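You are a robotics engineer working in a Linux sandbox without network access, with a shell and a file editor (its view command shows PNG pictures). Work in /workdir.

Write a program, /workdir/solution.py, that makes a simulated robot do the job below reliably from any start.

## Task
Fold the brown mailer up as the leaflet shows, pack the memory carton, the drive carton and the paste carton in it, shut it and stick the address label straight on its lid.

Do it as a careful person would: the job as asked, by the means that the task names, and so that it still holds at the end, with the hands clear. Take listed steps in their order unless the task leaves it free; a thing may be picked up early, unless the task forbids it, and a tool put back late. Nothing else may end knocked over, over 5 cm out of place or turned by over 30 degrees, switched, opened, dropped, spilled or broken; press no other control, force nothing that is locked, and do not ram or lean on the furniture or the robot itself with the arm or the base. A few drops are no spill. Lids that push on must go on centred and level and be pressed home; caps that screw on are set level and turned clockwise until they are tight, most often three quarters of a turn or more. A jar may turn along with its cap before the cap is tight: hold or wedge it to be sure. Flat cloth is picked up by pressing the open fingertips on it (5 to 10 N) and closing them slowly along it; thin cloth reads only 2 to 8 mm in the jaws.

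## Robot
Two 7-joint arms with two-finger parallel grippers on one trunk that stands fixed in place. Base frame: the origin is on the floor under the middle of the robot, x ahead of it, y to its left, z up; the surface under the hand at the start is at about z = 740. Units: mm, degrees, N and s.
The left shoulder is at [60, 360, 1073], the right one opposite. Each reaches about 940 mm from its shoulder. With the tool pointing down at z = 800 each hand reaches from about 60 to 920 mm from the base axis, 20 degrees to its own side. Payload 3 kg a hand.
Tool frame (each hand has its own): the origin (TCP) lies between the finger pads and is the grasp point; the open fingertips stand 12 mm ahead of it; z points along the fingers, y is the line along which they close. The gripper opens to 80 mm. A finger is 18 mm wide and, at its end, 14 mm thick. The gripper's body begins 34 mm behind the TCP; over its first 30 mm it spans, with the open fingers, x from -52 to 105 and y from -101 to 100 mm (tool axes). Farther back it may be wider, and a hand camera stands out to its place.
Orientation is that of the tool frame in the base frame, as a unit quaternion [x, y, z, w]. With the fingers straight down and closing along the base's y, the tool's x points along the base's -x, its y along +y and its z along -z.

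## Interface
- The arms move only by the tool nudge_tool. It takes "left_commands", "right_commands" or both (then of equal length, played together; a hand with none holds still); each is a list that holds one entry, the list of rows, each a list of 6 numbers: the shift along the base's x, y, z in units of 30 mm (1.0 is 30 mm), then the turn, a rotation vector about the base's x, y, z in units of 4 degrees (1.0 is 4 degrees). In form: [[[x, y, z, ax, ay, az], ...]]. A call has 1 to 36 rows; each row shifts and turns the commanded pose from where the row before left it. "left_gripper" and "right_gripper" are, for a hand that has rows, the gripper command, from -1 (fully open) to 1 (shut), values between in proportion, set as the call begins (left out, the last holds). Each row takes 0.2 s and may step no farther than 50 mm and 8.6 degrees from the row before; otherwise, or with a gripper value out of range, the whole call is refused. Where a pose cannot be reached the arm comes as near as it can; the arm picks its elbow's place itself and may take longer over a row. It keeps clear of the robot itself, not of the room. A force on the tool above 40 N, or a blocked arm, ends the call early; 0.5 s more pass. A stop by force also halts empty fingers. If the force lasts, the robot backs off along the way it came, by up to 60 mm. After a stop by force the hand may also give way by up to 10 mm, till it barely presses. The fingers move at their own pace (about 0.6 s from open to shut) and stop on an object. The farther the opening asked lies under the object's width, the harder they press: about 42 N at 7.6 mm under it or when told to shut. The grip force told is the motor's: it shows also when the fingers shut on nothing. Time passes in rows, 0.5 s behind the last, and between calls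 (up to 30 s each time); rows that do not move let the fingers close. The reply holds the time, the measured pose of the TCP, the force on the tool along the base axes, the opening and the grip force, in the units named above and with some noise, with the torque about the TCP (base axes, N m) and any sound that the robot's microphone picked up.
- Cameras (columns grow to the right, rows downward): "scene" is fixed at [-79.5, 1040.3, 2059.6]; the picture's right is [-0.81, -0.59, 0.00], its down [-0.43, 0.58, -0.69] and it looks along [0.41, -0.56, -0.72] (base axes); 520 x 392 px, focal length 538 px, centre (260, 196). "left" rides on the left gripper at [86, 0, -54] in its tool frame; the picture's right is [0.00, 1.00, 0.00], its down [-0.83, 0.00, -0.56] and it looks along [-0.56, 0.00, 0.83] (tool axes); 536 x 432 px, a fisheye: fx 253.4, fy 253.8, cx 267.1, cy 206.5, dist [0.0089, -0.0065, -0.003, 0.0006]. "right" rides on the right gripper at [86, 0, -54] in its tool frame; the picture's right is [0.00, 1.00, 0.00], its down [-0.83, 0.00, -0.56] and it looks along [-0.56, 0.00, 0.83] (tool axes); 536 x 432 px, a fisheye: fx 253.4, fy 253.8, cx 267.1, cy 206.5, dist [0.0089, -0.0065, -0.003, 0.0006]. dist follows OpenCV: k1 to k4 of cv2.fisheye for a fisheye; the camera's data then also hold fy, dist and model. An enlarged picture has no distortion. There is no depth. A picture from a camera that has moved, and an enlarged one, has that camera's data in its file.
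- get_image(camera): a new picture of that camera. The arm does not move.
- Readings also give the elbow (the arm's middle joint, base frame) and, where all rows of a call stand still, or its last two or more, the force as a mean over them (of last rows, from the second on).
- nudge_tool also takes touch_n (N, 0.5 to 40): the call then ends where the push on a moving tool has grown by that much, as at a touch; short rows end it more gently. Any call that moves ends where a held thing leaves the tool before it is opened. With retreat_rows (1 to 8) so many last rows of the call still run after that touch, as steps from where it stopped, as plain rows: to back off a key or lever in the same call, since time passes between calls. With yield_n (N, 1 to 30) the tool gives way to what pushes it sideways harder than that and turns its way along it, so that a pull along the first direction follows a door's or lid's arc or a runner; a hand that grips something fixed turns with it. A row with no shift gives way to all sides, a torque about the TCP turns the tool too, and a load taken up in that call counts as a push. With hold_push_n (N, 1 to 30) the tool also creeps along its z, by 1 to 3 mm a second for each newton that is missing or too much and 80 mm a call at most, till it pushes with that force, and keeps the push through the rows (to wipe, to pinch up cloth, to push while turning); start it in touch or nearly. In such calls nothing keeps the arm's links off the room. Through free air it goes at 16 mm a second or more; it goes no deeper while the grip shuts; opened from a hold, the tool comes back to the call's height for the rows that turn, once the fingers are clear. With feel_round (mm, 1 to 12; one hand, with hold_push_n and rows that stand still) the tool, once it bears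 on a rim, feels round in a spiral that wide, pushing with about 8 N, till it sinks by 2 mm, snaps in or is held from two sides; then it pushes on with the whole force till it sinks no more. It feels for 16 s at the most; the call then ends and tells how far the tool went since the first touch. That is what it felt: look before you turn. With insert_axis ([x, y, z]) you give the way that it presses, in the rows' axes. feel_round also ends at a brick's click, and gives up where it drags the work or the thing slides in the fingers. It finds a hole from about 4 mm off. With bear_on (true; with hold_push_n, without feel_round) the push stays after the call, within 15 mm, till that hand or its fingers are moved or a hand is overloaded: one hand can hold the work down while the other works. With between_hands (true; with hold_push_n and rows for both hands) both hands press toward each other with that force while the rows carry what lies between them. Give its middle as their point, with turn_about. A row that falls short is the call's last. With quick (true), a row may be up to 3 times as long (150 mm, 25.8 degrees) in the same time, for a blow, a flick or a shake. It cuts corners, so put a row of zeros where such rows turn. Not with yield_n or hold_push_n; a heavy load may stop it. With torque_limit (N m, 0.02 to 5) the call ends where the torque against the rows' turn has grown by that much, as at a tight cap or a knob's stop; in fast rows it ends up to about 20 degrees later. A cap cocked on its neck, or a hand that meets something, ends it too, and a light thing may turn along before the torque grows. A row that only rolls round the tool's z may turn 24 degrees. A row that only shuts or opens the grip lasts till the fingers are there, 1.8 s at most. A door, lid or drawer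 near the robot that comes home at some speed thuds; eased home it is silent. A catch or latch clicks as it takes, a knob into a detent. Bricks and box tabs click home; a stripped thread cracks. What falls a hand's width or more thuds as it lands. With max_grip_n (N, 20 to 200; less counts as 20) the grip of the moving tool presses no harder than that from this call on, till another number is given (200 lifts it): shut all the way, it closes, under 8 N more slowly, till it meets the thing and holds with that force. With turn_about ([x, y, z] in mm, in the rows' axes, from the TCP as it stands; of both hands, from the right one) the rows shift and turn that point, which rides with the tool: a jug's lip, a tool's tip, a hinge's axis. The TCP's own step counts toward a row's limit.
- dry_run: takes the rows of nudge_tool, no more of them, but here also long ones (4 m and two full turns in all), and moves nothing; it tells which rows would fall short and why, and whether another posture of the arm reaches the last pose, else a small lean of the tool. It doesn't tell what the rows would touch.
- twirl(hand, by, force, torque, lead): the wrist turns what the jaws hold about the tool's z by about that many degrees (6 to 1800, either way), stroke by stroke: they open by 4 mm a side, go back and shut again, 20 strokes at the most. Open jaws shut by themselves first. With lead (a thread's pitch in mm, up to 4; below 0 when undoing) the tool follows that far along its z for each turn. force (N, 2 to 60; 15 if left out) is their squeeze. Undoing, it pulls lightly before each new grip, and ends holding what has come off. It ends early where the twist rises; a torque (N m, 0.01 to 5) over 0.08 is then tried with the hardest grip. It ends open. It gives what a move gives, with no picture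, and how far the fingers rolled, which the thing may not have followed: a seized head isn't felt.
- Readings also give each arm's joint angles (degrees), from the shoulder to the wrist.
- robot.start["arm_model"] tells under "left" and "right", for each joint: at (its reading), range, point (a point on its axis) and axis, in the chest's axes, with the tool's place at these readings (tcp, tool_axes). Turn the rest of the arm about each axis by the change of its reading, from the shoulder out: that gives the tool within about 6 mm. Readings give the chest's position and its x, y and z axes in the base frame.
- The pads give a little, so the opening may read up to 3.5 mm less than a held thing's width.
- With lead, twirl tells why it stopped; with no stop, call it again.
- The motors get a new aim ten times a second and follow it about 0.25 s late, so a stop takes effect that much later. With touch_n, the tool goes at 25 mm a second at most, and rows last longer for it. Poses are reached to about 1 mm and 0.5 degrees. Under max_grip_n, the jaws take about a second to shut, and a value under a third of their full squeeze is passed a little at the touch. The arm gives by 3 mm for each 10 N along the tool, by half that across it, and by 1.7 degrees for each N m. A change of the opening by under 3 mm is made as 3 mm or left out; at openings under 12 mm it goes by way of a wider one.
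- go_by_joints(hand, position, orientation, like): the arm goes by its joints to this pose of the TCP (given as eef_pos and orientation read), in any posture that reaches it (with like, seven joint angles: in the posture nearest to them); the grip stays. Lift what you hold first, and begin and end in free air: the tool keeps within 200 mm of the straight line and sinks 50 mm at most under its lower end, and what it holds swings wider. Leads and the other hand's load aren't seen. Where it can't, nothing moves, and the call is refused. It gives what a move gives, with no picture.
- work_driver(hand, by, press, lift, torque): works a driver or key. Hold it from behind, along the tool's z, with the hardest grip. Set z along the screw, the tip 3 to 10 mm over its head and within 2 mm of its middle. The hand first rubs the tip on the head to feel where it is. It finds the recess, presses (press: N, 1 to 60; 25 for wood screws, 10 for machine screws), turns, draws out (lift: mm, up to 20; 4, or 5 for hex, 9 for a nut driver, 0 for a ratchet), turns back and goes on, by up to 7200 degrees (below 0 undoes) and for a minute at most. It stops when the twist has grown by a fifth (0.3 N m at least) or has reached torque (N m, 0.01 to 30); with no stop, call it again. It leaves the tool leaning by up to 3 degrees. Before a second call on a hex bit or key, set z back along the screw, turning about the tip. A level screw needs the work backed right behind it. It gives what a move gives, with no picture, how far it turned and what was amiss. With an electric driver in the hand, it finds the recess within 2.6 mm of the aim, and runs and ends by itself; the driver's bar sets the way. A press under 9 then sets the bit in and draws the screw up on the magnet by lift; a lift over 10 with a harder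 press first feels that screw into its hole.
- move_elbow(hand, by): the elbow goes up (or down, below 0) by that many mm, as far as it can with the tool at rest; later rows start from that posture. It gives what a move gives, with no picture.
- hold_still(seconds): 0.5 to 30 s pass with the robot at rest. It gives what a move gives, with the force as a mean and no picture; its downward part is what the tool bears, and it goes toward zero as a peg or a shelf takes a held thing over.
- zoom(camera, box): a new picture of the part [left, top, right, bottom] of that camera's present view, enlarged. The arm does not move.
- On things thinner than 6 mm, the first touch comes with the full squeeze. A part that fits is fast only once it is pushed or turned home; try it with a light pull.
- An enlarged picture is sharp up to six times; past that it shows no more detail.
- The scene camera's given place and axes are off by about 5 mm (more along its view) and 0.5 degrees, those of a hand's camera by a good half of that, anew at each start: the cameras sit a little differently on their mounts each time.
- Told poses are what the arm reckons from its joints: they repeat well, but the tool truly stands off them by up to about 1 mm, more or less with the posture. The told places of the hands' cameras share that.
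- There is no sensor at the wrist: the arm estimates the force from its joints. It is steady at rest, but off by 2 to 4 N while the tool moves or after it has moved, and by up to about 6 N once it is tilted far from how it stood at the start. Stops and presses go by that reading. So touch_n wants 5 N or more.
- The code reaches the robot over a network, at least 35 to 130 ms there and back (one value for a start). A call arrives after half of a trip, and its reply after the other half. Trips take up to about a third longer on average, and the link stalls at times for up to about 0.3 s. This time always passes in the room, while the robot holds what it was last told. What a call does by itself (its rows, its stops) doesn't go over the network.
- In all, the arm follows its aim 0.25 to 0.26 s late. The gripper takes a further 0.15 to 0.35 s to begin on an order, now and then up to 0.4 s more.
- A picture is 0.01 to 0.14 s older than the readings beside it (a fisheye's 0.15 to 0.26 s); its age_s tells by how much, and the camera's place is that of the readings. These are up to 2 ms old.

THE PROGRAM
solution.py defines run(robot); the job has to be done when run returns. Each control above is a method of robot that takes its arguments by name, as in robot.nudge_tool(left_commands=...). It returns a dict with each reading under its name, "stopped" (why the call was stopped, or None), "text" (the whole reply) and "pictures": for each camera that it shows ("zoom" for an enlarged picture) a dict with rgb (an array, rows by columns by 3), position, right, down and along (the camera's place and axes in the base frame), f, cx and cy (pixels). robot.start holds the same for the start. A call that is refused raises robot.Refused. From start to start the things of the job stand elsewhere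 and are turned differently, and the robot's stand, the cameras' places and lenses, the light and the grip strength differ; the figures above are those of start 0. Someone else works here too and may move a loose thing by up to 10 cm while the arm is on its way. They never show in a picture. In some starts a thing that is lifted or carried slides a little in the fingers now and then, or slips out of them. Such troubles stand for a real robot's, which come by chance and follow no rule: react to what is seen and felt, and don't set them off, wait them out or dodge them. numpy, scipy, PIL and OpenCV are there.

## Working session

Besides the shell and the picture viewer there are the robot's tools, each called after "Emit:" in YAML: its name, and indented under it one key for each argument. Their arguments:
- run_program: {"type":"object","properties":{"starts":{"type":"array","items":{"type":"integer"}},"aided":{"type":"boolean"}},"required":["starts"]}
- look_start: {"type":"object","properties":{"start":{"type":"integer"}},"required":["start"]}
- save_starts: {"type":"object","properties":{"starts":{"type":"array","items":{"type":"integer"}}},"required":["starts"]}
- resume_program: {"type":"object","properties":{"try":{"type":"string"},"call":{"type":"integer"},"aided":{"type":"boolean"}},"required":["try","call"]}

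Start 0 reads:
time: 0.0
left_eef_pos: [550.2, 254.7, 1072.2]
left_orientation: [-0.001, 1.0, 0.0, 0.0]
left_contact_force: [0.0, 0.0, 0.0]
left_wrist_torque: [0.0, 0.0, 0.0]
left_grip_width: 80.0
left_finger_force: 0.1
left_joint angles: [5.8, -7.8, 6.1, 127.4, 0.9, 60.4, 11.4]
left_elbow: [97.0, 347.0, 1396.9]
right_eef_pos: [615.5, -239.7, 1054.3]
right_orientation: [-0.001, 1.0, 0.0, 0.001]
right_contact_force: [0.0, 0.0, 0.0]
right_wrist_torque: [0.0, 0.0, 0.0]
right_grip_width: 80.0
right_finger_force: 0.0
right_joint angles: [7.6, 4.4, 4.7, 115.6, -0.4, 59.9, 12.4]
right_elbow: [164.1, -339.1, 1381.9]
chest position: [0.2, -0.0, 1073.0]
chest axes: [[1.0, 0.0004, 0.0], [-0.0004, 1.0, 0.0], [0.0, 0.0, 1.0]]
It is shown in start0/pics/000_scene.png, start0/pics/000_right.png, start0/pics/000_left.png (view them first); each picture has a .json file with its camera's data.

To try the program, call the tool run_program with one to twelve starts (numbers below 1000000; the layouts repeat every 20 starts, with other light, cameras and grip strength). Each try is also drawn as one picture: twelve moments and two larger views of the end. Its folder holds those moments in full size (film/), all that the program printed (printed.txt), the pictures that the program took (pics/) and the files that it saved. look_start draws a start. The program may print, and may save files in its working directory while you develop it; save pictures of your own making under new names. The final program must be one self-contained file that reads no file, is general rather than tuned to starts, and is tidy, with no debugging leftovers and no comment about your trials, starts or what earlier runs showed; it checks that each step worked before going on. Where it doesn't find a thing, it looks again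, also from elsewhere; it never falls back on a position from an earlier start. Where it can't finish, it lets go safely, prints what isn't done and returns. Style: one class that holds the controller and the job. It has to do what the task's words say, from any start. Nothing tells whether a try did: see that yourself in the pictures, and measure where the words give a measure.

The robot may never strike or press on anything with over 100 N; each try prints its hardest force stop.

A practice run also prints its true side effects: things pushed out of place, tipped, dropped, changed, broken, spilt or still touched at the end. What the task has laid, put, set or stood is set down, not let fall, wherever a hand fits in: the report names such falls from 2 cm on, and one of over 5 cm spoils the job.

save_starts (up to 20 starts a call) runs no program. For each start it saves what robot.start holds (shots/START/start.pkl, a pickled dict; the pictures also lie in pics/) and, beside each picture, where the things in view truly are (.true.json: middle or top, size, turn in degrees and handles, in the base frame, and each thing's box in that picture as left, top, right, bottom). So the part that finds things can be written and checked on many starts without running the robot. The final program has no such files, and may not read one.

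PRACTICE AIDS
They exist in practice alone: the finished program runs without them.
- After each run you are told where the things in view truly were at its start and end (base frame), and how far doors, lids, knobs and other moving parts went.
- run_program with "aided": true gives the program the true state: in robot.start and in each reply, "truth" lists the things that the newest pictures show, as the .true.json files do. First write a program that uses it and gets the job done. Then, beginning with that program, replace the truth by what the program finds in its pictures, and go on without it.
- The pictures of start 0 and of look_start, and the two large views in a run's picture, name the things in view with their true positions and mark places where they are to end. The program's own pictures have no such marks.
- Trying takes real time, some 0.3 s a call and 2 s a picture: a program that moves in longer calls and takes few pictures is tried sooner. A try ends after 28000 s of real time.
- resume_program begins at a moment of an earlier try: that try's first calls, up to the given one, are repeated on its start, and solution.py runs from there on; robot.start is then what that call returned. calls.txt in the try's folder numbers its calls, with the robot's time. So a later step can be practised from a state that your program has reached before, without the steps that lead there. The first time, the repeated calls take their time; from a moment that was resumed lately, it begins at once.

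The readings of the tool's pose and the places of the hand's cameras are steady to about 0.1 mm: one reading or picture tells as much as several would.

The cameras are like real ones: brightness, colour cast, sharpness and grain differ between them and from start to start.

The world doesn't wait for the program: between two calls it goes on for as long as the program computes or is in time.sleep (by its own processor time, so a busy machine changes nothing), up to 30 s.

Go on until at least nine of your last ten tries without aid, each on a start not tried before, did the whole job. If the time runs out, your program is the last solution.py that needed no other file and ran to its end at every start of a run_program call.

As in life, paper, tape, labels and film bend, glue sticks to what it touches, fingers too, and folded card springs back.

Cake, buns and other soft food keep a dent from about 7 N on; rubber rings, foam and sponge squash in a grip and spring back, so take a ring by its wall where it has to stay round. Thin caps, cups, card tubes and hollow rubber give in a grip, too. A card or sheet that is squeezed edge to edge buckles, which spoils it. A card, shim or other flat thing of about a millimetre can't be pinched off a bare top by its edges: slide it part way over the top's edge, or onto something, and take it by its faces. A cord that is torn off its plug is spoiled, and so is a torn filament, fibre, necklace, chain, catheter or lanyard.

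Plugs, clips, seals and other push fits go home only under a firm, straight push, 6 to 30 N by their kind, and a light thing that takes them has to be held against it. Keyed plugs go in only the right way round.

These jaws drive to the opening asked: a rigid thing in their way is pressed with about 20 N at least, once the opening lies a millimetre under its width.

```bash
cd /workdir; ls -laR . | head -60; cat start0/pics/*.json; nproc; free -g
```

```text
.:
total 16
drwxr-xr-x  4 agent agent 4096 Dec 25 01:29 .
drwxr-xr-x 22 root  root  4096 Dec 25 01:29 ..
drwxr-xr-x  2 agent agent 4096 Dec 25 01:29 pics
drwxr-xr-x  3 agent agent 4096 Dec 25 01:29 start0

./pics:
total 8
drwxr-xr-x 2 agent agent 4096 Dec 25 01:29 .
drwxr-xr-x 4 agent agent 4096 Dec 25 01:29 ..

./start0:
total 12
drwxr-xr-x 3 agent agent 4096 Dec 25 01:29 .
drwxr-xr-x 4 agent agent 4096 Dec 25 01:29 ..
drwxr-xr-x 2 agent agent 4096 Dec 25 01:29 pics

./start0/pics:
total 1032
drwxr-xr-x 2 agent agent   4096 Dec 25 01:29 .
drwxr-xr-x 3 agent agent   4096 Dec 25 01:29 ..
-rw-r--r-- 1 agent agent    268 Jan  1  1970 000_left.json
-rw-r--r-- 1 agent agent 314134 Jan  1  1970 000_left.png
-rw-r--r-- 1 agent agent    269 Jan  1  1970 000_right.json
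-rw-r--r-- 1 agent agent 383860 Jan  1  1970 000_right.png
-rw-r--r-- 1 agent agent    196 Jan  1  1970 000_scene.json
-rw-r--r-- 1 agent agent 335615 Jan  1  1970 000_scene.png
{"position": [464.5, 254.2, 1127.1], "right": [-0.0018, 1.0, 0.0004], "down": [0.8268, 0.0013, 0.5625], "along": [0.5625, 0.0014, -0.8268], "f": 253.4, "cx": 267.1, "cy": 206.5, "fy": 253.8, "dist": [0.0089, -0.0065, -0.003, 0.0006], "model": "fisheye", "age_s": 0.23}{"position": [529.5, -240.0, 1109.5], "right": [-0.002, 1.0, 0.0016], "down": [0.8264, 0.0007, 0.5631], "along": [0.5631, 0.0024, -0.8264], "f": 253.4, "cx": 267.1, "cy": 206.5, "fy": 253.8, "dist": [0.0089, -0.0065, -0.003, 0.0006], "model": "fisheye", "age_s": 0.223}{"position": [-79.5, 1040.3, 2059.6], "right": [-0.8076, -0.5897, 0.0], "down": [-0.4257, 0.5831, -0.6919], "along": [0.408, -0.5588, -0.722], "f": 538.5, "cx": 260.0, "cy": 196.0, "age_s": 0.029}2
               total        used        free      shared  buff/cache   available
Mem:               3           0           3           0           0           3
Swap:              0           0           0
```

View /workdir/start0/pics/000_scene.png

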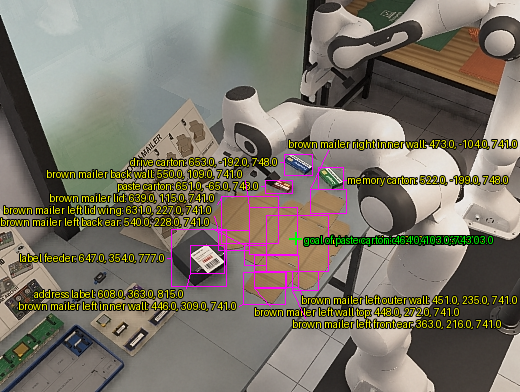

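View /workdir/start0/pics/000_right.png

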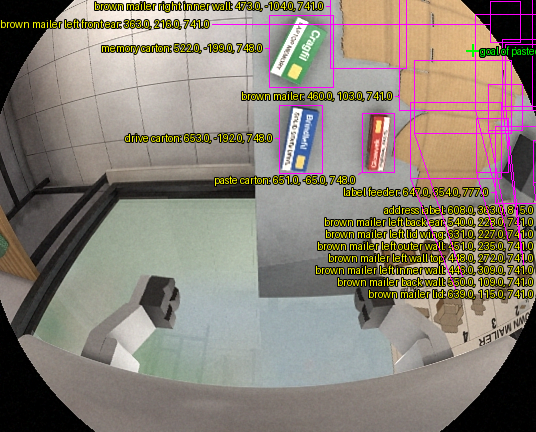

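View /workdir/start0/pics/000_left.png

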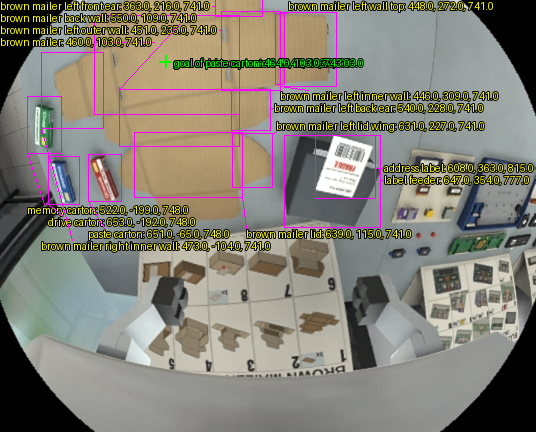

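Emit:
save_starts:
  starts: [0,1,2,3,4,5,6,7,8,9,10,11,12,13,14,15,16,17,18,19]

```text
shots/0: start.pkl, pics/000_scene.true.json, pics/000_right.true.json, pics/000_left.true.json
shots/1: start.pkl, pics/000_scene.true.json, pics/000_right.true.json, pics/000_left.true.json
shots/2: start.pkl, pics/000_scene.true.json, pics/000_right.true.json, pics/000_left.true.json
shots/3: start.pkl, pics/000_scene.true.json, pics/000_right.true.json, pics/000_left.true.json
shots/4: start.pkl, pics/000_scene.true.json, pics/000_right.true.json, pics/000_left.true.json
shots/5: start.pkl, pics/000_scene.true.json, pics/000_right.true.json, pics/000_left.true.json
shots/6: start.pkl, pics/000_scene.true.json, pics/000_right.true.json, pics/000_left.true.json
shots/7: start.pkl, pics/000_scene.true.json, pics/000_right.true.json, pics/000_left.true.json
shots/8: start.pkl, pics/000_scene.true.json, pics/000_right.true.json, pics/000_left.true.json
shots/9: start.pkl, pics/000_scene.true.json, pics/000_right.true.json, pics/000_left.true.json
shots/10: start.pkl, pics/000_scene.true.json, pics/000_right.true.json, pics/000_left.true.json
shots/11: start.pkl, pics/000_scene.true.json, pics/000_right.true.json, pics/000_left.true.json
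shots/12: start.pkl, pics/000_scene.true.json, pics/000_right.true.json, pics/000_left.true.json
shots/13: start.pkl, pics/000_scene.true.json, pics/000_right.true.json, pics/000_left.true.json
shots/14: start.pkl, pics/000_scene.true.json, pics/000_right.true.json, pics/000_left.true.json
shots/15: start.pkl, pics/000_scene.true.json, pics/000_right.true.json, pics/000_left.true.json
shots/16: start.pkl, pics/000_scene.true.json, pics/000_right.true.json, pics/000_left.true.json
shots/17: start.pkl, pics/000_scene.true.json, pics/000_right.true.json, pics/000_left.true.json
shots/18: start.pkl, pics/000_scene.true.json, pics/000_right.true.json, pics/000_left.true.json
shots/19: start.pkl, pics/000_scene.true.json, pics/000_right.true.json, pics/000_left.true.json
```

```bash
cd /workdir; ls -la shots/0 shots/0/pics; python3 -c "
import json
for c in ['scene','left','right']:
    d=json.load(open(f'shots/0/pics/000_{c}.true.json'))
    print(c)
    for x in (d if isinstance(d,list) else d.items()): print('  ',x)
import pickle
s=pickle.load(open('shots/0/start.pkl','rb'))
for k,v in s.items():
    if k!='pictures': print(k,v)
"; python3 -V; pip list 2>/dev/null
```

```text
shots/0:
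total 1972
drwxr-xr-x  3 agent agent    4096 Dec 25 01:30 .
drwxr-xr-x 22 agent agent    4096 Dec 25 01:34 ..
drwxr-xr-x  2 agent agent    4096 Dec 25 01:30 pics
-rw-r--r--  1 agent agent 2005728 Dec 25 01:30 start.pkl

shots/0/pics:
total 1008
drwxr-xr-x 2 agent agent   4096 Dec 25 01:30 .
drwxr-xr-x 3 agent agent   4096 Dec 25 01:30 ..
-rw-r--r-- 1 agent agent    268 Jan  1  1970 000_left.json
-rw-r--r-- 1 agent agent 292834 Jan  1  1970 000_left.png
-rw-r--r-- 1 agent agent   3270 Jan  1  1970 000_left.true.json
-rw-r--r-- 1 agent agent    269 Jan  1  1970 000_right.json
-rw-r--r-- 1 agent agent 378306 Jan  1  1970 000_right.png
-rw-r--r-- 1 agent agent   3278 Jan  1  1970 000_right.true.json
-rw-r--r-- 1 agent agent    196 Jan  1  1970 000_scene.json
-rw-r--r-- 1 agent agent 319504 Jan  1  1970 000_scene.png
-rw-r--r-- 1 agent agent   3289 Jan  1  1970 000_scene.true.json
scene
   ('time_s', 0.0)
   ('things', [{'name': 'brown mailer', 'centre': [460.0, 103.0, 741.0], 'size': [196.0, 113.0, 3.0], 'yaw': -86.0, 'tilt': 0, 'foot_top_z': [740.0, 743.0], 'box': [266, 215, 328, 271]}, {'name': 'memory carton', 'centre': [522.0, -199.0, 748.0], 'size': [85.0, 46.0, 16.0], 'yaw': -25.0, 'tilt': 0, 'foot_top_z': [740.0, 756.0], 'box': [318, 167, 343, 189]}, {'name': 'brown mailer inside', 'top': [464.0, 103.0, 743.0], 'size': [152.0, 86.0], 'yaw': -86.0}, {'name': 'drive carton', 'centre': [653.0, -192.0, 748.0], 'size': [98.0, 40.0, 16.0], 'yaw': -8.0, 'tilt': 0, 'foot_top_z': [740.0, 756.0], 'box': [284, 154, 312, 175]}, {'name': 'paste carton', 'centre': [651.0, -65.0, 748.0], 'size': [90.0, 28.0, 17.0], 'yaw': -176.0, 'tilt': 0, 'foot_top_z': [740.0, 757.0], 'box': [265, 180, 292, 193]}, {'name': 'address label', 'centre': [608.0, 363.0, 815.0], 'size': [60.0, 85.0, 0.0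], 'yaw': -102.0, 'tilt': 0, 'foot_top_z': [814.0, 816.0], 'box': [190, 245, 224, 273]}, {'name': 'label feeder', 'centre': [647.0, 354.0, 777.0], 'size': [120.0, 118.0, 75.0], 'yaw': -102.0, 'tilt': 0, 'foot_top_z': [740.0, 815.0], 'box': [171, 229, 226, 286]}, {'name': 'brown mailer left back ear', 'centre': [540.0, 228.0, 741.0], 'handles': [[535.0, 247.0, 741.0]], 'moves': 'turns', 'axis': [1.0, 0.07, 0.0], 'pivot': [544.0, 203.0, 741.0], 'now': 0.0, 'shut_open': [90.0, 0.0], 'box': [244, 245, 266, 265]}, {'name': 'brown mailer left lid wing', 'centre': [631.0, 227.0, 741.0], 'handles': [[640.0, 253.0, 741.0]], 'moves': 'turns', 'axis': [1.0, 0.07, 0.0], 'pivot': [631.0, 201.0, 741.0], 'now': 0.0, 'shut_open': [90.0, 0.0], 'box': [218, 230, 249, 250]}, {'name': 'brown mailer left outer wall', 'centre': [451.0, 235.0, 741.0], 'moves': 'turns', 'axis': [1.0, 0.07, 0.0], 'pivot': [453.0, 201.0, 741.0], 'now': -0.0, 'shut_open': [90.0, 0.0], 'box': [254, 255, 298, 287]}, {'name': 'brown mailer left wall top', 'centre': [448.0, 272.0, 741.0], 'moves': 'turns', 'axis': [1.0, 0.07, 0.0], 'pivot': [448.0, 269.0, 741.0], 'now': 0.0, 'shut_open': [90.0, 0.0], 'box': [254, 271, 286, 288]}, {'name': 'brown mailer left inner wall', 'centre': [446.0, 309.0, 741.0], 'handles': [[444.0, 334.0, 741.0]], 'moves': 'turns', 'axis': [1.0, 0.07, 0.0], 'pivot': [448.0, 275.0, 741.0], 'now': 0.0, 'shut_open': [90.0, 0.0], 'box': [243, 272, 285, 304]}, {'name': 'brown mailer back wall', 'centre': [550.0, 109.0, 741.0], 'moves': 'turns', 'axis': [0.07, -1.0, 0.0], 'pivot': [516.0, 106.0, 741.0], 'now': -0.0, 'shut_open': [90.0, 0.0], 'box': [249, 207, 297, 254]}, {'name': 'brown mailer right inner wall', 'centre': [473.0, -104.0, 741.0], 'handles': [[475.0, -129.0, 741.0]], 'moves': 'turns',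 'axis': [-1.0, -0.07, 0.0], 'pivot': [471.0, -70.0, 741.0], 'now': 0.0, 'shut_open': [90.0, 0.0], 'box': [310, 189, 346, 213]}, {'name': 'brown mailer lid', 'centre': [639.0, 115.0, 741.0], 'moves': 'turns', 'axis': [0.07, -1.0, 0.0], 'pivot': [584.0, 111.0, 741.0], 'now': -0.0, 'shut_open': [90.0, 0.0], 'box': [221, 196, 278, 243]}, {'name': 'brown mailer left front ear', 'centre': [363.0, 216.0, 741.0], 'handles': [[365.0, 236.0, 741.0]], 'moves': 'turns', 'axis': [1.0, 0.07, 0.0], 'pivot': [362.0, 191.0, 741.0], 'now': -0.0, 'shut_open': [90.0, 0.0], 'box': [292, 271, 318, 290]}])
left
   ('time_s', 0.0)
   ('things', [{'name': 'brown mailer', 'centre': [460.0, 103.0, 741.0], 'size': [196.0, 113.0, 3.0], 'yaw': -86.0, 'tilt': 0, 'foot_top_z': [740.0, 743.0], 'box': [94, 15, 239, 114]}, {'name': 'memory carton', 'centre': [522.0, -199.0, 748.0], 'size': [85.0, 46.0, 16.0], 'yaw': -25.0, 'tilt': 0, 'foot_top_z': [740.0, 756.0], 'box': [27, 96, 61, 153]}, {'name': 'brown mailer inside', 'top': [464.0, 103.0, 743.0], 'size': [152.0, 86.0], 'yaw': -86.0}, {'name': 'drive carton', 'centre': [653.0, -192.0, 748.0], 'size': [98.0, 40.0, 16.0], 'yaw': -8.0, 'tilt': 0, 'foot_top_z': [740.0, 756.0], 'box': [48, 156, 79, 204]}, {'name': 'paste carton', 'centre': [651.0, -65.0, 748.0], 'size': [90.0, 28.0, 17.0], 'yaw': -176.0, 'tilt': 0, 'foot_top_z': [740.0, 757.0], 'box': [88, 154, 121, 201]}, {'name': 'address label', 'centre': [608.0, 363.0, 815.0], 'size': [60.0, 85.0, 0.0], 'yaw': -102.0, 'tilt': 0, 'foot_top_z': [814.0, 816.0], 'box': [315, 135, 375, 198]}, {'name': 'label feeder', 'centre': [647.0, 354.0, 777.0], 'size': [120.0, 118.0, 75.0], 'yaw': -102.0, 'tilt': 0, 'foot_top_z': [740.0, 815.0], 'box': [284, 135, 380, 227]}, {'name': 'brown mailer left back ear', 'centre':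 [540.0, 228.0, 741.0], 'handles': [[535.0, 247.0, 741.0]], 'moves': 'turns', 'axis': [1.0, 0.07, 0.0], 'pivot': [544.0, 203.0, 741.0], 'now': 0.0, 'shut_open': [90.0, 0.0], 'box': [231, 89, 270, 130]}, {'name': 'brown mailer left lid wing', 'centre': [631.0, 227.0, 741.0], 'handles': [[640.0, 253.0, 741.0]], 'moves': 'turns', 'axis': [1.0, 0.07, 0.0], 'pivot': [631.0, 201.0, 741.0], 'now': 0.0, 'shut_open': [90.0, 0.0], 'box': [232, 133, 272, 187]}, {'name': 'brown mailer left outer wall', 'centre': [451.0, 235.0, 741.0], 'moves': 'turns', 'axis': [1.0, 0.07, 0.0], 'pivot': [453.0, 201.0, 741.0], 'now': -0.0, 'shut_open': [90.0, 0.0], 'box': [221, 11, 280, 90]}, {'name': 'brown mailer left wall top', 'centre': [448.0, 272.0, 741.0], 'moves': 'turns', 'axis': [1.0, 0.07, 0.0], 'pivot': [448.0, 269.0, 741.0], 'now': 0.0, 'shut_open': [90.0, 0.0], 'box': [275, 13, 284, 84]}, {'name': 'brown mailer left inner wall', 'centre': [446.0, 309.0, 741.0], 'handles': [[444.0, 334.0, 741.0]], 'moves': 'turns', 'axis': [1.0, 0.07, 0.0], 'pivot': [448.0, 275.0, 741.0], 'now': 0.0, 'shut_open': [90.0, 0.0], 'box': [280, 12, 336, 86]}, {'name': 'brown mailer back wall', 'centre': [550.0, 109.0, 741.0], 'moves': 'turns', 'axis': [0.07, -1.0, 0.0], 'pivot': [516.0, 106.0, 741.0], 'now': -0.0, 'shut_open': [90.0, 0.0], 'box': [119, 89, 239, 146]}, {'name': 'brown mailer right inner wall', 'centre': [473.0, -104.0, 741.0], 'handles': [[475.0, -129.0, 741.0]], 'moves': 'turns', 'axis': [-1.0, -0.07, 0.0], 'pivot': [471.0, -70.0, 741.0], 'now': 0.0, 'shut_open': [90.0, 0.0], 'box': [41, 52, 103, 128]}, {'name': 'brown mailer lid', 'centre': [639.0, 115.0, 741.0], 'moves': 'turns', 'axis': [0.07, -1.0, 0.0], 'pivot': [584.0, 111.0, 741.0], 'now': -0.0, 'shut_open': [90.0, 0.0], 'box': [134, 132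, 242, 197]}, {'name': 'brown mailer left front ear', 'centre': [363.0, 216.0, 741.0], 'handles': [[365.0, 236.0, 741.0]], 'moves': 'turns', 'axis': [1.0, 0.07, 0.0], 'pivot': [362.0, 191.0, 741.0], 'now': -0.0, 'shut_open': [90.0, 0.0], 'box': [215, -25, 262, 16]}])
right
   ('time_s', 0.0)
   ('things', [{'name': 'brown mailer', 'centre': [460.0, 103.0, 741.0], 'size': [196.0, 113.0, 3.0], 'yaw': -86.0, 'tilt': 0, 'foot_top_z': [740.0, 743.0], 'box': [399, -15, 532, 110]}, {'name': 'memory carton', 'centre': [522.0, -199.0, 748.0], 'size': [85.0, 46.0, 16.0], 'yaw': -25.0, 'tilt': 0, 'foot_top_z': [740.0, 756.0], 'box': [269, 15, 333, 87]}, {'name': 'brown mailer inside', 'top': [464.0, 103.0, 743.0], 'size': [152.0, 86.0], 'yaw': -86.0}, {'name': 'drive carton', 'centre': [653.0, -192.0, 748.0], 'size': [98.0, 40.0, 16.0], 'yaw': -8.0, 'tilt': 0, 'foot_top_z': [740.0, 756.0], 'box': [279, 105, 322, 173]}, {'name': 'paste carton', 'centre': [651.0, -65.0, 748.0], 'size': [90.0, 28.0, 17.0], 'yaw': -176.0, 'tilt': 0, 'foot_top_z': [740.0, 757.0], 'box': [362, 113, 394, 172]}, {'name': 'address label', 'centre': [608.0, 363.0, 815.0], 'size': [60.0, 85.0, 0.0], 'yaw': -102.0, 'tilt': 0, 'foot_top_z': [814.0, 816.0], 'box': [533, 140, 553, 182]}, {'name': 'label feeder', 'centre': [647.0, 354.0, 777.0], 'size': [120.0, 118.0, 75.0], 'yaw': -102.0, 'tilt': 0, 'foot_top_z': [740.0, 815.0], 'box': [495, 126, 553, 203]}, {'name': 'brown mailer left back ear', 'centre': [540.0, 228.0, 741.0], 'handles': [[535.0, 247.0, 741.0]], 'moves': 'turns', 'axis': [1.0, 0.07, 0.0], 'pivot': [544.0, 203.0, 741.0], 'now': 0.0, 'shut_open': [90.0, 0.0], 'box': [488, 84, 522, 130]}, {'name': 'brown mailer left lid wing', 'centre': [631.0, 227.0, 741.0], 'handles': [[640.0, 253.0, 741.0]], 'moves':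 'turns', 'axis': [1.0, 0.07, 0.0], 'pivot': [631.0, 201.0, 741.0], 'now': 0.0, 'shut_open': [90.0, 0.0], 'box': [476, 118, 508, 172]}, {'name': 'brown mailer left outer wall', 'centre': [451.0, 235.0, 741.0], 'moves': 'turns', 'axis': [1.0, 0.07, 0.0], 'pivot': [453.0, 201.0, 741.0], 'now': -0.0, 'shut_open': [90.0, 0.0], 'box': [475, 14, 542, 110]}, {'name': 'brown mailer left wall top', 'centre': [448.0, 272.0, 741.0], 'moves': 'turns', 'axis': [1.0, 0.07, 0.0], 'pivot': [448.0, 269.0, 741.0], 'now': 0.0, 'shut_open': [90.0, 0.0], 'box': [502, 39, 541, 106]}, {'name': 'brown mailer left inner wall', 'centre': [446.0, 309.0, 741.0], 'handles': [[444.0, 334.0, 741.0]], 'moves': 'turns', 'axis': [1.0, 0.07, 0.0], 'pivot': [448.0, 275.0, 741.0], 'now': 0.0, 'shut_open': [90.0, 0.0], 'box': [505, 44, 541, 106]}, {'name': 'brown mailer back wall', 'centre': [550.0, 109.0, 741.0], 'moves': 'turns', 'axis': [0.07, -1.0, 0.0], 'pivot': [516.0, 106.0, 741.0], 'now': -0.0, 'shut_open': [90.0, 0.0], 'box': [414, 60, 511, 133]}, {'name': 'brown mailer right inner wall', 'centre': [473.0, -104.0, 741.0], 'handles': [[475.0, -129.0, 741.0]], 'moves': 'turns', 'axis': [-1.0, -0.07, 0.0], 'pivot': [471.0, -70.0, 741.0], 'now': 0.0, 'shut_open': [90.0, 0.0], 'box': [330, -16, 406, 68]}, {'name': 'brown mailer lid', 'centre': [639.0, 115.0, 741.0], 'moves': 'turns', 'axis': [0.07, -1.0, 0.0], 'pivot': [584.0, 111.0, 741.0], 'now': -0.0, 'shut_open': [90.0, 0.0], 'box': [410, 102, 501, 178]}, {'name': 'brown mailer left front ear', 'centre': [363.0, 216.0, 741.0], 'handles': [[365.0, 236.0, 741.0]], 'moves': 'turns', 'axis': [1.0, 0.07, 0.0], 'pivot': [362.0, 191.0, 741.0], 'now': -0.0, 'shut_open': [90.0, 0.0], 'box': [490, 1, 520, 42]}])
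stopped None
text time: 0.0
left_eef_pos: [550.2, 254.7, 1072.2]
left_orientation: [-0.001, 1.0, 0.0, 0.0]
left_contact_force: [0.0, 0.0, 0.0]
left_wrist_torque: [0.0, 0.0, 0.0]
left_grip_width: 80.0
left_finger_force: 0.1
left_joint angles: [5.8, -7.8, 6.1, 127.4, 0.9, 60.4, 11.4]
left_elbow: [97.0, 347.0, 1396.9]
right_eef_pos: [615.5, -239.7, 1054.3]
right_orientation: [-0.001, 1.0, 0.0, 0.001]
right_contact_force: [0.0, 0.0, 0.0]
right_wrist_torque: [0.0, 0.0, 0.0]
right_grip_width: 80.0
right_finger_force: 0.0
right_joint angles: [7.6, 4.4, 4.7, 115.6, -0.4, 59.9, 12.4]
right_elbow: [164.1, -339.1, 1381.9]
chest position: [0.2, -0.0, 1073.0]
chest axes: [[1.0, 0.0004, 0.0], [-0.0004, 1.0, 0.0], [0.0, 0.0, 1.0]]
time 0.0
left_eef_pos [550.2, 254.7, 1072.2]
left_orientation [-0.001, 1.0, 0.0, 0.0]
left_contact_force [0.0, 0.0, 0.0]
left_wrist_torque [0.0, 0.0, 0.0]
left_grip_width 80.0
left_finger_force 0.1
left_joint angles [5.8, -7.8, 6.1, 127.4, 0.9, 60.4, 11.4]
left_elbow [97.0, 347.0, 1396.9]
right_eef_pos [615.5, -239.7, 1054.3]
right_orientation [-0.001, 1.0, 0.0, 0.001]
right_contact_force [0.0, 0.0, 0.0]
right_wrist_torque [0.0, 0.0, 0.0]
right_grip_width 80.0
right_finger_force 0.0
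right_joint angles [7.6, 4.4, 4.7, 115.6, -0.4, 59.9, 12.4]
right_elbow [164.1, -339.1, 1381.9]
chest position [0.2, -0.0, 1073.0]
chest axes [[1.0, 0.0004, 0.0], [-0.0004, 1.0, 0.0], [0.0, 0.0, 1.0]]
arm_model {'left': {'at': [5.83, -7.83, 6.1, 127.4, 0.95, 60.37, 11.45], 'range': [[-164.0, 164.0], [-99.0, 99.0], [-164.0, 164.0], [6.0, 174.0], [-164.0, 164.0], [-33.0, 179.0], [-209.0, 119.0]], 'point': [[60.0, 360.0, 0.0], [60.0, 360.0, 0.0], [17.2, 364.4, 313.1], [97.1, 347.4, 324.2], [464.0, 272.0, 206.2], [464.0, 272.0, 206.2], [550.3, 254.5, 99.3]], 'axis': [[0.0, 0.0, -1.0], [0.1016, 0.9948, 0.0], [0.1356, -0.0138, -0.9907], [0.2058, 0.9785, 0.0145], [-0.8522, 0.172, 0.4941], [0.1978, 0.9802, 0.0001], [-0.0003, 0.0, 1.0]], 'slides': [False, False, False, False, False, False, False], 'tcp': [550.4, 254.6, -0.7], 'tool_axes': [[-1.0, -0.0007, -0.0003], [-0.0007, 1.0, 0.0], [0.0003, 0.0, -1.0]]}, 'right': {'at': [7.63, 4.39, 4.66, 115.61, -0.38, 59.94, 12.44], 'range': [[-164.0, 164.0], [-99.0, 99.0], [-164.0, 164.0], [6.0, 174.0], [-164.0, 164.0], [-33.0, 179.0], [-209.0, 119.0]], 'point': [[60.0, -360.0, 0.0], [60.0, -360.0, 0.0], [84.0, -356.8, 315.1], [164.4, -339.3, 308.8], [529.5, -259.0, 188.3], [529.5, -259.0, 188.3], [615.5, -239.9, 81.4]], 'axis': [[0.0, 0.0, 1.0], [-0.1328, 0.9911, 0.0], [0.0759, 0.0102, 0.9971], [-0.2127, 0.9771, 0.0062], [0.8457, 0.1873, -0.4998], [-0.2159, 0.9764, 0.0004], [0.0012, 0.0007, -1.0]], 'slides': [False, False, False, False, False, False, False], 'tcp': [615.7, -239.9, -18.6], 'tool_axes': [[-1.0, -0.0006, -0.0012], [-0.0006, 1.0, 0.0007], [0.0012, 0.0007, -1.0]]}}
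Python 3.13.15
```

```bash
cd /workdir; python3 - <<'E'
import json,glob
import numpy as np
for s in range(20):
    T={}
    for c in ['scene','left','right']:
        d=json.load(open(f'shots/{s}/pics/000_{c}.true.json'))
        for t in d['things']: T[t['name']]=t
    print(s, len(T))
    for n in ['brown mailer','brown mailer inside','memory carton','drive carton','paste carton','address label','label feeder']:
        t=T.get(n)
        if t: print('   ',n,t.get('centre',t.get('top')),t['size'],t['yaw'])
    print('   ',[n.replace('brown mailer ','') for n in T if 'moves' in T[n]], [n for n in T if 'mailer' not in n and 'carton' not in n and 'label' not in n])
E
python3 - <<'E'
from PIL import Image
for c in ['scene','left','right']:
    ims=[Image.open(f'/workdir/shots/{s}/pics/000_{c}.png') for s in range(20)]
    w,h=ims[0].size
    for k in range(2):
        M=Image.new('RGB',(w*4,h*3))
        for i in range(10):
            M.paste(ims[k*10+i],((i%4)*w,(i//4)*h))
        M.save(f'/tmp/m_{c}{k}.png')
E
```

```text
0 16
    brown mailer [460.0, 103.0, 741.0] [196.0, 113.0, 3.0] -86.0
    brown mailer inside [464.0, 103.0, 743.0] [152.0, 86.0] -86.0
    memory carton [522.0, -199.0, 748.0] [85.0, 46.0, 16.0] -25.0
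    drive carton [653.0, -192.0, 748.0] [98.0, 40.0, 16.0] -8.0
    paste carton [651.0, -65.0, 748.0] [90.0, 28.0, 17.0] -176.0
    address label [608.0, 363.0, 815.0] [60.0, 85.0, 0.0] -102.0
    label feeder [647.0, 354.0, 777.0] [120.0, 118.0, 75.0] -102.0
    ['left back ear', 'left lid wing', 'left outer wall', 'left wall top', 'left inner wall', 'back wall', 'right inner wall', 'lid', 'left front ear'] []
1 16
    brown mailer [388.0, 141.0, 741.0] [196.0, 113.0, 3.0] -93.0
    brown mailer inside [392.0, 141.0, 743.0] [152.0, 86.0] -93.0
    memory carton [341.0, -175.0, 748.0] [85.0, 46.0, 16.0] 82.0
    drive carton [653.0, -170.0, 748.0] [98.0, 40.0, 16.0] 151.0
    paste carton [535.0, -92.0, 748.0] [90.0, 28.0, 17.0] 70.0
    address label [647.0, 338.0, 815.0] [60.0, 85.0, 0.0] -105.0
    label feeder [686.0, 328.0, 777.0] [120.0, 118.0, 75.0] -105.0
    ['left back ear', 'left lid wing', 'left outer wall', 'left wall top', 'back wall', 'lid', 'left inner wall', 'right inner wall', 'right wall top'] []
2 16
    brown mailer [508.0, 29.0, 741.0] [196.0, 113.0, 3.0] -102.0
    brown mailer inside [512.0, 29.0, 743.0] [152.0, 86.0] -102.0
    memory carton [393.0, -290.0, 748.0] [85.0, 46.0, 16.0] 100.0
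    drive carton [588.0, -252.0, 748.0] [98.0, 40.0, 16.0] -115.0
    paste carton [729.0, -265.0, 748.0] [90.0, 28.0, 17.0] 0.0
    address label [668.0, 284.0, 815.0] [60.0, 85.0, 0.0] -120.0
    label feeder [703.0, 263.0, 777.0] [120.0, 118.0, 75.0] -120.0
    ['left back ear', 'left outer wall', 'left wall top', 'left inner wall', 'back wall', 'left lid wing', 'left front ear', 'lid', 'front wall'] []
3 16
    brown mailer [383.0, 79.0, 741.0] [196.0, 113.0, 3.0] -120.0
    brown mailer inside [386.0, 77.0, 743.0] [152.0, 86.0] -120.0
    memory carton [406.0, -164.0, 748.0] [85.0, 46.0, 16.0] 23.0
    drive carton [551.0, -176.0, 748.0] [98.0, 40.0, 16.0] 10.0
    paste carton [672.0, -208.0, 748.0] [90.0, 28.0, 17.0] 113.0
    address label [485.0, 377.0, 815.0] [60.0, 85.0, 0.0] -118.0
    label feeder [521.0, 359.0, 777.0] [120.0, 118.0, 75.0] -118.0
    ['left outer wall', 'left wall top', 'left back ear', 'left inner wall', 'left front ear', 'left lid wing', 'back wall', 'tuck flap', 'front wall'] []
4 16
    brown mailer [518.0, 129.0, 741.0] [196.0, 113.0, 3.0] -94.0
    brown mailer inside [522.0, 129.0, 743.0] [152.0, 86.0] -94.0
    memory carton [495.0, -195.0, 748.0] [85.0, 46.0, 16.0] 144.0
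    drive carton [592.0, -245.0, 748.0] [98.0, 40.0, 16.0] -99.0
    paste carton [736.0, -165.0, 748.0] [90.0, 28.0, 17.0] -42.0
    address label [687.0, 331.0, 815.0] [60.0, 85.0, 0.0] -97.0
    label feeder [727.0, 326.0, 777.0] [120.0, 118.0, 75.0] -97.0
    ['left back ear', 'left outer wall', 'left wall top', 'left inner wall', 'left lid wing', 'left front ear', 'back wall', 'lid', 'front wall'] []
5 16
    brown mailer [457.0, 1.0, 741.0] [196.0, 113.0, 3.0] -67.0
    brown mailer inside [461.0, 3.0, 743.0] [152.0, 86.0] -67.0
    memory carton [296.0, -202.0, 748.0] [85.0, 46.0, 16.0] -76.0
    drive carton [434.0, -274.0, 748.0] [98.0, 40.0, 16.0] 169.0
    paste carton [679.0, -125.0, 748.0] [90.0, 28.0, 17.0] -44.0
    address label [501.0, 359.0, 815.0] [60.0, 85.0, 0.0] -75.0
    label feeder [541.0, 370.0, 777.0] [120.0, 118.0, 75.0] -75.0
    ['tuck flap', 'left lid wing', 'lid', 'right inner wall', 'left back ear', 'back wall', 'right wall top', 'right lid wing'] ['leaflet']
6 16
    brown mailer [476.0, -10.0, 741.0] [196.0, 113.0, 3.0] -68.0
    brown mailer inside [480.0, -9.0, 743.0] [152.0, 86.0] -68.0
    memory carton [768.0, -293.0, 748.0] [85.0, 46.0, 16.0] 95.0
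    drive carton [445.0, -287.0, 748.0] [98.0, 40.0, 16.0] 15.0
    paste carton [672.0, -197.0, 748.0] [90.0, 28.0, 17.0] 24.0
    address label [718.0, 268.0, 815.0] [60.0, 85.0, 0.0] -119.0
    ['left back ear', 'right inner wall', 'left lid wing', 'left outer wall', 'left wall top', 'left inner wall', 'right wall top', 'back wall', 'lid', 'right outer wall'] []
7 16
    brown mailer [535.0, 128.0, 741.0] [196.0, 113.0, 3.0] -87.0
    brown mailer inside [539.0, 128.0, 743.0] [152.0, 86.0] -87.0
    memory carton [494.0, -183.0, 748.0] [85.0, 46.0, 16.0] -119.0
    drive carton [813.0, -50.0, 748.0] [98.0, 40.0, 16.0] -76.0
    paste carton [672.0, -113.0, 748.0] [90.0, 28.0, 17.0] -36.0
    address label [766.0, 372.0, 815.0] [60.0, 85.0, 0.0] -107.0
    ['left outer wall', 'right inner wall', 'left wall top', 'left front ear', 'left inner wall', 'right wall top', 'left back ear', 'front wall', 'right outer wall', 'right front ear'] []
8 16
    brown mailer [343.0, -110.0, 741.0] [196.0, 113.0, 3.0] -91.0
    brown mailer inside [347.0, -110.0, 743.0] [152.0, 86.0] -91.0
    memory carton [429.0, -339.0, 748.0] [85.0, 46.0, 16.0] -124.0
    drive carton [545.0, -325.0, 748.0] [98.0, 40.0, 16.0] -30.0
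    paste carton [668.0, -336.0, 748.0] [90.0, 28.0, 17.0] -167.0
    address label [511.0, 262.0, 815.0] [60.0, 85.0, 0.0] -87.0
    label feeder [552.0, 264.0, 777.0] [120.0, 118.0, 75.0] -87.0
    ['right inner wall', 'right wall top', 'left lid wing', 'right outer wall', 'left back ear', 'right back ear', 'right front ear', 'left inner wall', 'left wall top'] []
9 16
    brown mailer [430.0, 127.0, 741.0] [196.0, 113.0, 3.0] -62.0
    brown mailer inside [434.0, 129.0, 743.0] [152.0, 86.0] -62.0
    memory carton [373.0, -178.0, 748.0] [85.0, 46.0, 16.0] -18.0
    drive carton [498.0, -169.0, 748.0] [98.0, 40.0, 16.0] 161.0
    paste carton [661.0, -81.0, 748.0] [90.0, 28.0, 17.0] -126.0
    address label [578.0, 374.0, 815.0] [60.0, 85.0, 0.0] -55.0
    label feeder [611.0, 398.0, 777.0] [120.0, 118.0, 75.0] -55.0
    ['tuck flap', 'left lid wing', 'lid', 'right inner wall', 'right wall top', 'back wall', 'left back ear', 'right lid wing', 'right outer wall'] []
10 16
    brown mailer [411.0, 53.0, 741.0] [196.0, 113.0, 3.0] -72.0
    brown mailer inside [415.0, 54.0, 743.0] [152.0, 86.0] -72.0
    memory carton [357.0, -206.0, 748.0] [85.0, 46.0, 16.0] -11.0
    drive carton [680.0, -171.0, 748.0] [98.0, 40.0, 16.0] 90.0
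    paste carton [574.0, -221.0, 748.0] [90.0, 28.0, 17.0] 108.0
    address label [618.0, 322.0, 815.0] [60.0, 85.0, 0.0] -56.0
    label feeder [651.0, 345.0, 777.0] [120.0, 118.0, 75.0] -56.0
    ['left lid wing', 'left back ear', 'lid', 'back wall', 'left outer wall', 'left wall top', 'tuck flap', 'left inner wall', 'right inner wall'] []
11 16
    brown mailer [428.0, 93.0, 741.0] [196.0, 113.0, 3.0] -80.0
    brown mailer inside [431.0, 93.0, 743.0] [152.0, 86.0] -80.0
    memory carton [384.0, -212.0, 748.0] [85.0, 46.0, 16.0] 17.0
    drive carton [577.0, -258.0, 748.0] [98.0, 40.0, 16.0] 14.0
    paste carton [723.0, -181.0, 748.0] [90.0, 28.0, 17.0] 47.0
    address label [685.0, 341.0, 815.0] [60.0, 85.0, 0.0] -119.0
    ['left back ear', 'back wall', 'left outer wall', 'left lid wing', 'lid', 'left wall top', 'left inner wall', 'left front ear', 'front wall', 'right back ear'] []
12 16
    brown mailer [427.0, 105.0, 741.0] [196.0, 113.0, 3.0] -89.0
    brown mailer inside [431.0, 105.0, 743.0] [152.0, 86.0] -89.0
    memory carton [746.0, -101.0, 748.0] [85.0, 46.0, 16.0] 152.0
    drive carton [558.0, -110.0, 748.0] [98.0, 40.0, 16.0] 0.0
    paste carton [341.0, -124.0, 748.0] [90.0, 28.0, 17.0] -93.0
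    address label [652.0, 345.0, 815.0] [60.0, 85.0, 0.0] -95.0
    label feeder [692.0, 341.0, 777.0] [120.0, 118.0, 75.0] -95.0
    ['right lid wing', 'left lid wing', 'left back ear', 'right back ear', 'left inner wall', 'right inner wall', 'left wall top', 'left outer wall', 'right wall top'] []
13 16
    brown mailer [568.0, -68.0, 741.0] [196.0, 113.0, 3.0] 40.0
    brown mailer inside [565.0, -65.0, 743.0] [152.0, 86.0] 40.0
    memory carton [489.0, -288.0, 748.0] [85.0, 46.0, 16.0] 101.0
    drive carton [744.0, -249.0, 748.0] [98.0, 40.0, 16.0] 70.0
    paste carton [612.0, -288.0, 748.0] [90.0, 28.0, 17.0] 154.0
    address label [672.0, 257.0, 815.0] [60.0, 85.0, 0.0] -122.0
    label feeder [707.0, 236.0, 777.0] [120.0, 118.0, 75.0] -122.0
    ['right inner wall', 'right wall top', 'right back ear', 'right outer wall', 'left front ear', 'right lid wing', 'left inner wall', 'left wall top', 'left outer wall'] []
14 16
    brown mailer [451.0, 35.0, 741.0] [196.0, 113.0, 3.0] -82.0
    brown mailer inside [455.0, 36.0, 743.0] [152.0, 86.0] -82.0
    memory carton [798.0, -246.0, 748.0] [85.0, 46.0, 16.0] 85.0
    drive carton [484.0, -247.0, 748.0] [98.0, 40.0, 16.0] 158.0
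    paste carton [646.0, -228.0, 748.0] [90.0, 28.0, 17.0] -40.0
    address label [600.0, 312.0, 815.0] [60.0, 85.0, 0.0] -72.0
    label feeder [639.0, 325.0, 777.0] [120.0, 118.0, 75.0] -72.0
    ['right inner wall', 'left lid wing', 'left back ear', 'right wall top', 'lid', 'back wall', 'tuck flap', 'right outer wall', 'left outer wall'] []
15 16
    brown mailer [480.0, 71.0, 741.0] [196.0, 113.0, 3.0] -92.0
    brown mailer inside [484.0, 71.0, 743.0] [152.0, 86.0] -92.0
    memory carton [440.0, -234.0, 748.0] [85.0, 46.0, 16.0] -49.0
    drive carton [635.0, -231.0, 748.0] [98.0, 40.0, 16.0] -8.0
    paste carton [648.0, -135.0, 748.0] [90.0, 28.0, 17.0] -16.0
    address label [633.0, 307.0, 815.0] [60.0, 85.0, 0.0] -69.0
    ['right inner wall', 'left outer wall', 'left wall top', 'left back ear', 'right wall top', 'left front ear', 'left inner wall', 'back wall', 'front wall', 'right outer wall'] []
16 16
    brown mailer [463.0, 51.0, 741.0] [196.0, 113.0, 3.0] -79.0
    brown mailer inside [467.0, 52.0, 743.0] [152.0, 86.0] -79.0
    memory carton [415.0, -177.0, 748.0] [85.0, 46.0, 16.0] 100.0
    drive carton [813.0, -157.0, 748.0] [98.0, 40.0, 16.0] -129.0
    paste carton [641.0, -157.0, 748.0] [90.0, 28.0, 17.0] -15.0
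    address label [669.0, 344.0, 815.0] [60.0, 85.0, 0.0] -53.0
    label feeder [701.0, 369.0, 777.0] [120.0, 118.0, 75.0] -53.0
    ['left inner wall', 'left wall top', 'left outer wall', 'left back ear', 'left lid wing', 'left front ear', 'back wall', 'lid', 'front wall'] []
17 16
    brown mailer [495.0, -38.0, 741.0] [196.0, 113.0, 3.0] -78.0
    brown mailer inside [499.0, -38.0, 743.0] [152.0, 86.0] -78.0
    memory carton [369.0, -293.0, 748.0] [85.0, 46.0, 16.0] -94.0
    drive carton [476.0, -337.0, 748.0] [98.0, 40.0, 16.0] -151.0
    paste carton [663.0, -260.0, 748.0] [90.0, 28.0, 17.0] 66.0
    address label [676.0, 228.0, 815.0] [60.0, 85.0, 0.0] -126.0
    label feeder [709.0, 204.0, 777.0] [120.0, 118.0, 75.0] -126.0
    ['right inner wall', 'right front ear', 'right wall top', 'right outer wall', 'left lid wing', 'left back ear', 'lid', 'tuck flap', 'right back ear'] []
18 16
    brown mailer [388.0, 242.0, 741.0] [196.0, 113.0, 3.0] -88.0
    brown mailer inside [392.0, 242.0, 743.0] [152.0, 86.0] -88.0
    memory carton [350.0, -108.0, 748.0] [85.0, 46.0, 16.0] 171.0
    drive carton [519.0, -49.0, 748.0] [98.0, 40.0, 16.0] -63.0
    paste carton [612.0, -5.0, 748.0] [90.0, 28.0, 17.0] -55.0
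    address label [629.0, 455.0, 815.0] [60.0, 85.0, 0.0] -110.0
    label feeder [668.0, 441.0, 777.0] [120.0, 118.0, 75.0] -110.0
    ['left back ear', 'left lid wing', 'right inner wall', 'left wall top', 'left outer wall', 'right wall top', 'left inner wall', 'lid', 'back wall'] []
19 16
    brown mailer [566.0, 58.0, 741.0] [196.0, 113.0, 3.0] -104.0
    brown mailer inside [570.0, 57.0, 743.0] [152.0, 86.0] -104.0
    memory carton [468.0, -249.0, 748.0] [85.0, 46.0, 16.0] 46.0
    drive carton [658.0, -222.0, 748.0] [98.0, 40.0, 16.0] -10.0
    paste carton [816.0, -218.0, 748.0] [90.0, 28.0, 17.0] 65.0
    address label [757.0, 285.0, 815.0] [60.0, 85.0, 0.0] -72.0
    label feeder [795.0, 297.0, 777.0] [120.0, 118.0, 75.0] -72.0
    ['left outer wall', 'left wall top', 'left inner wall', 'left front ear', 'left back ear', 'front wall', 'back wall', 'left lid wing', 'right inner wall'] []
```

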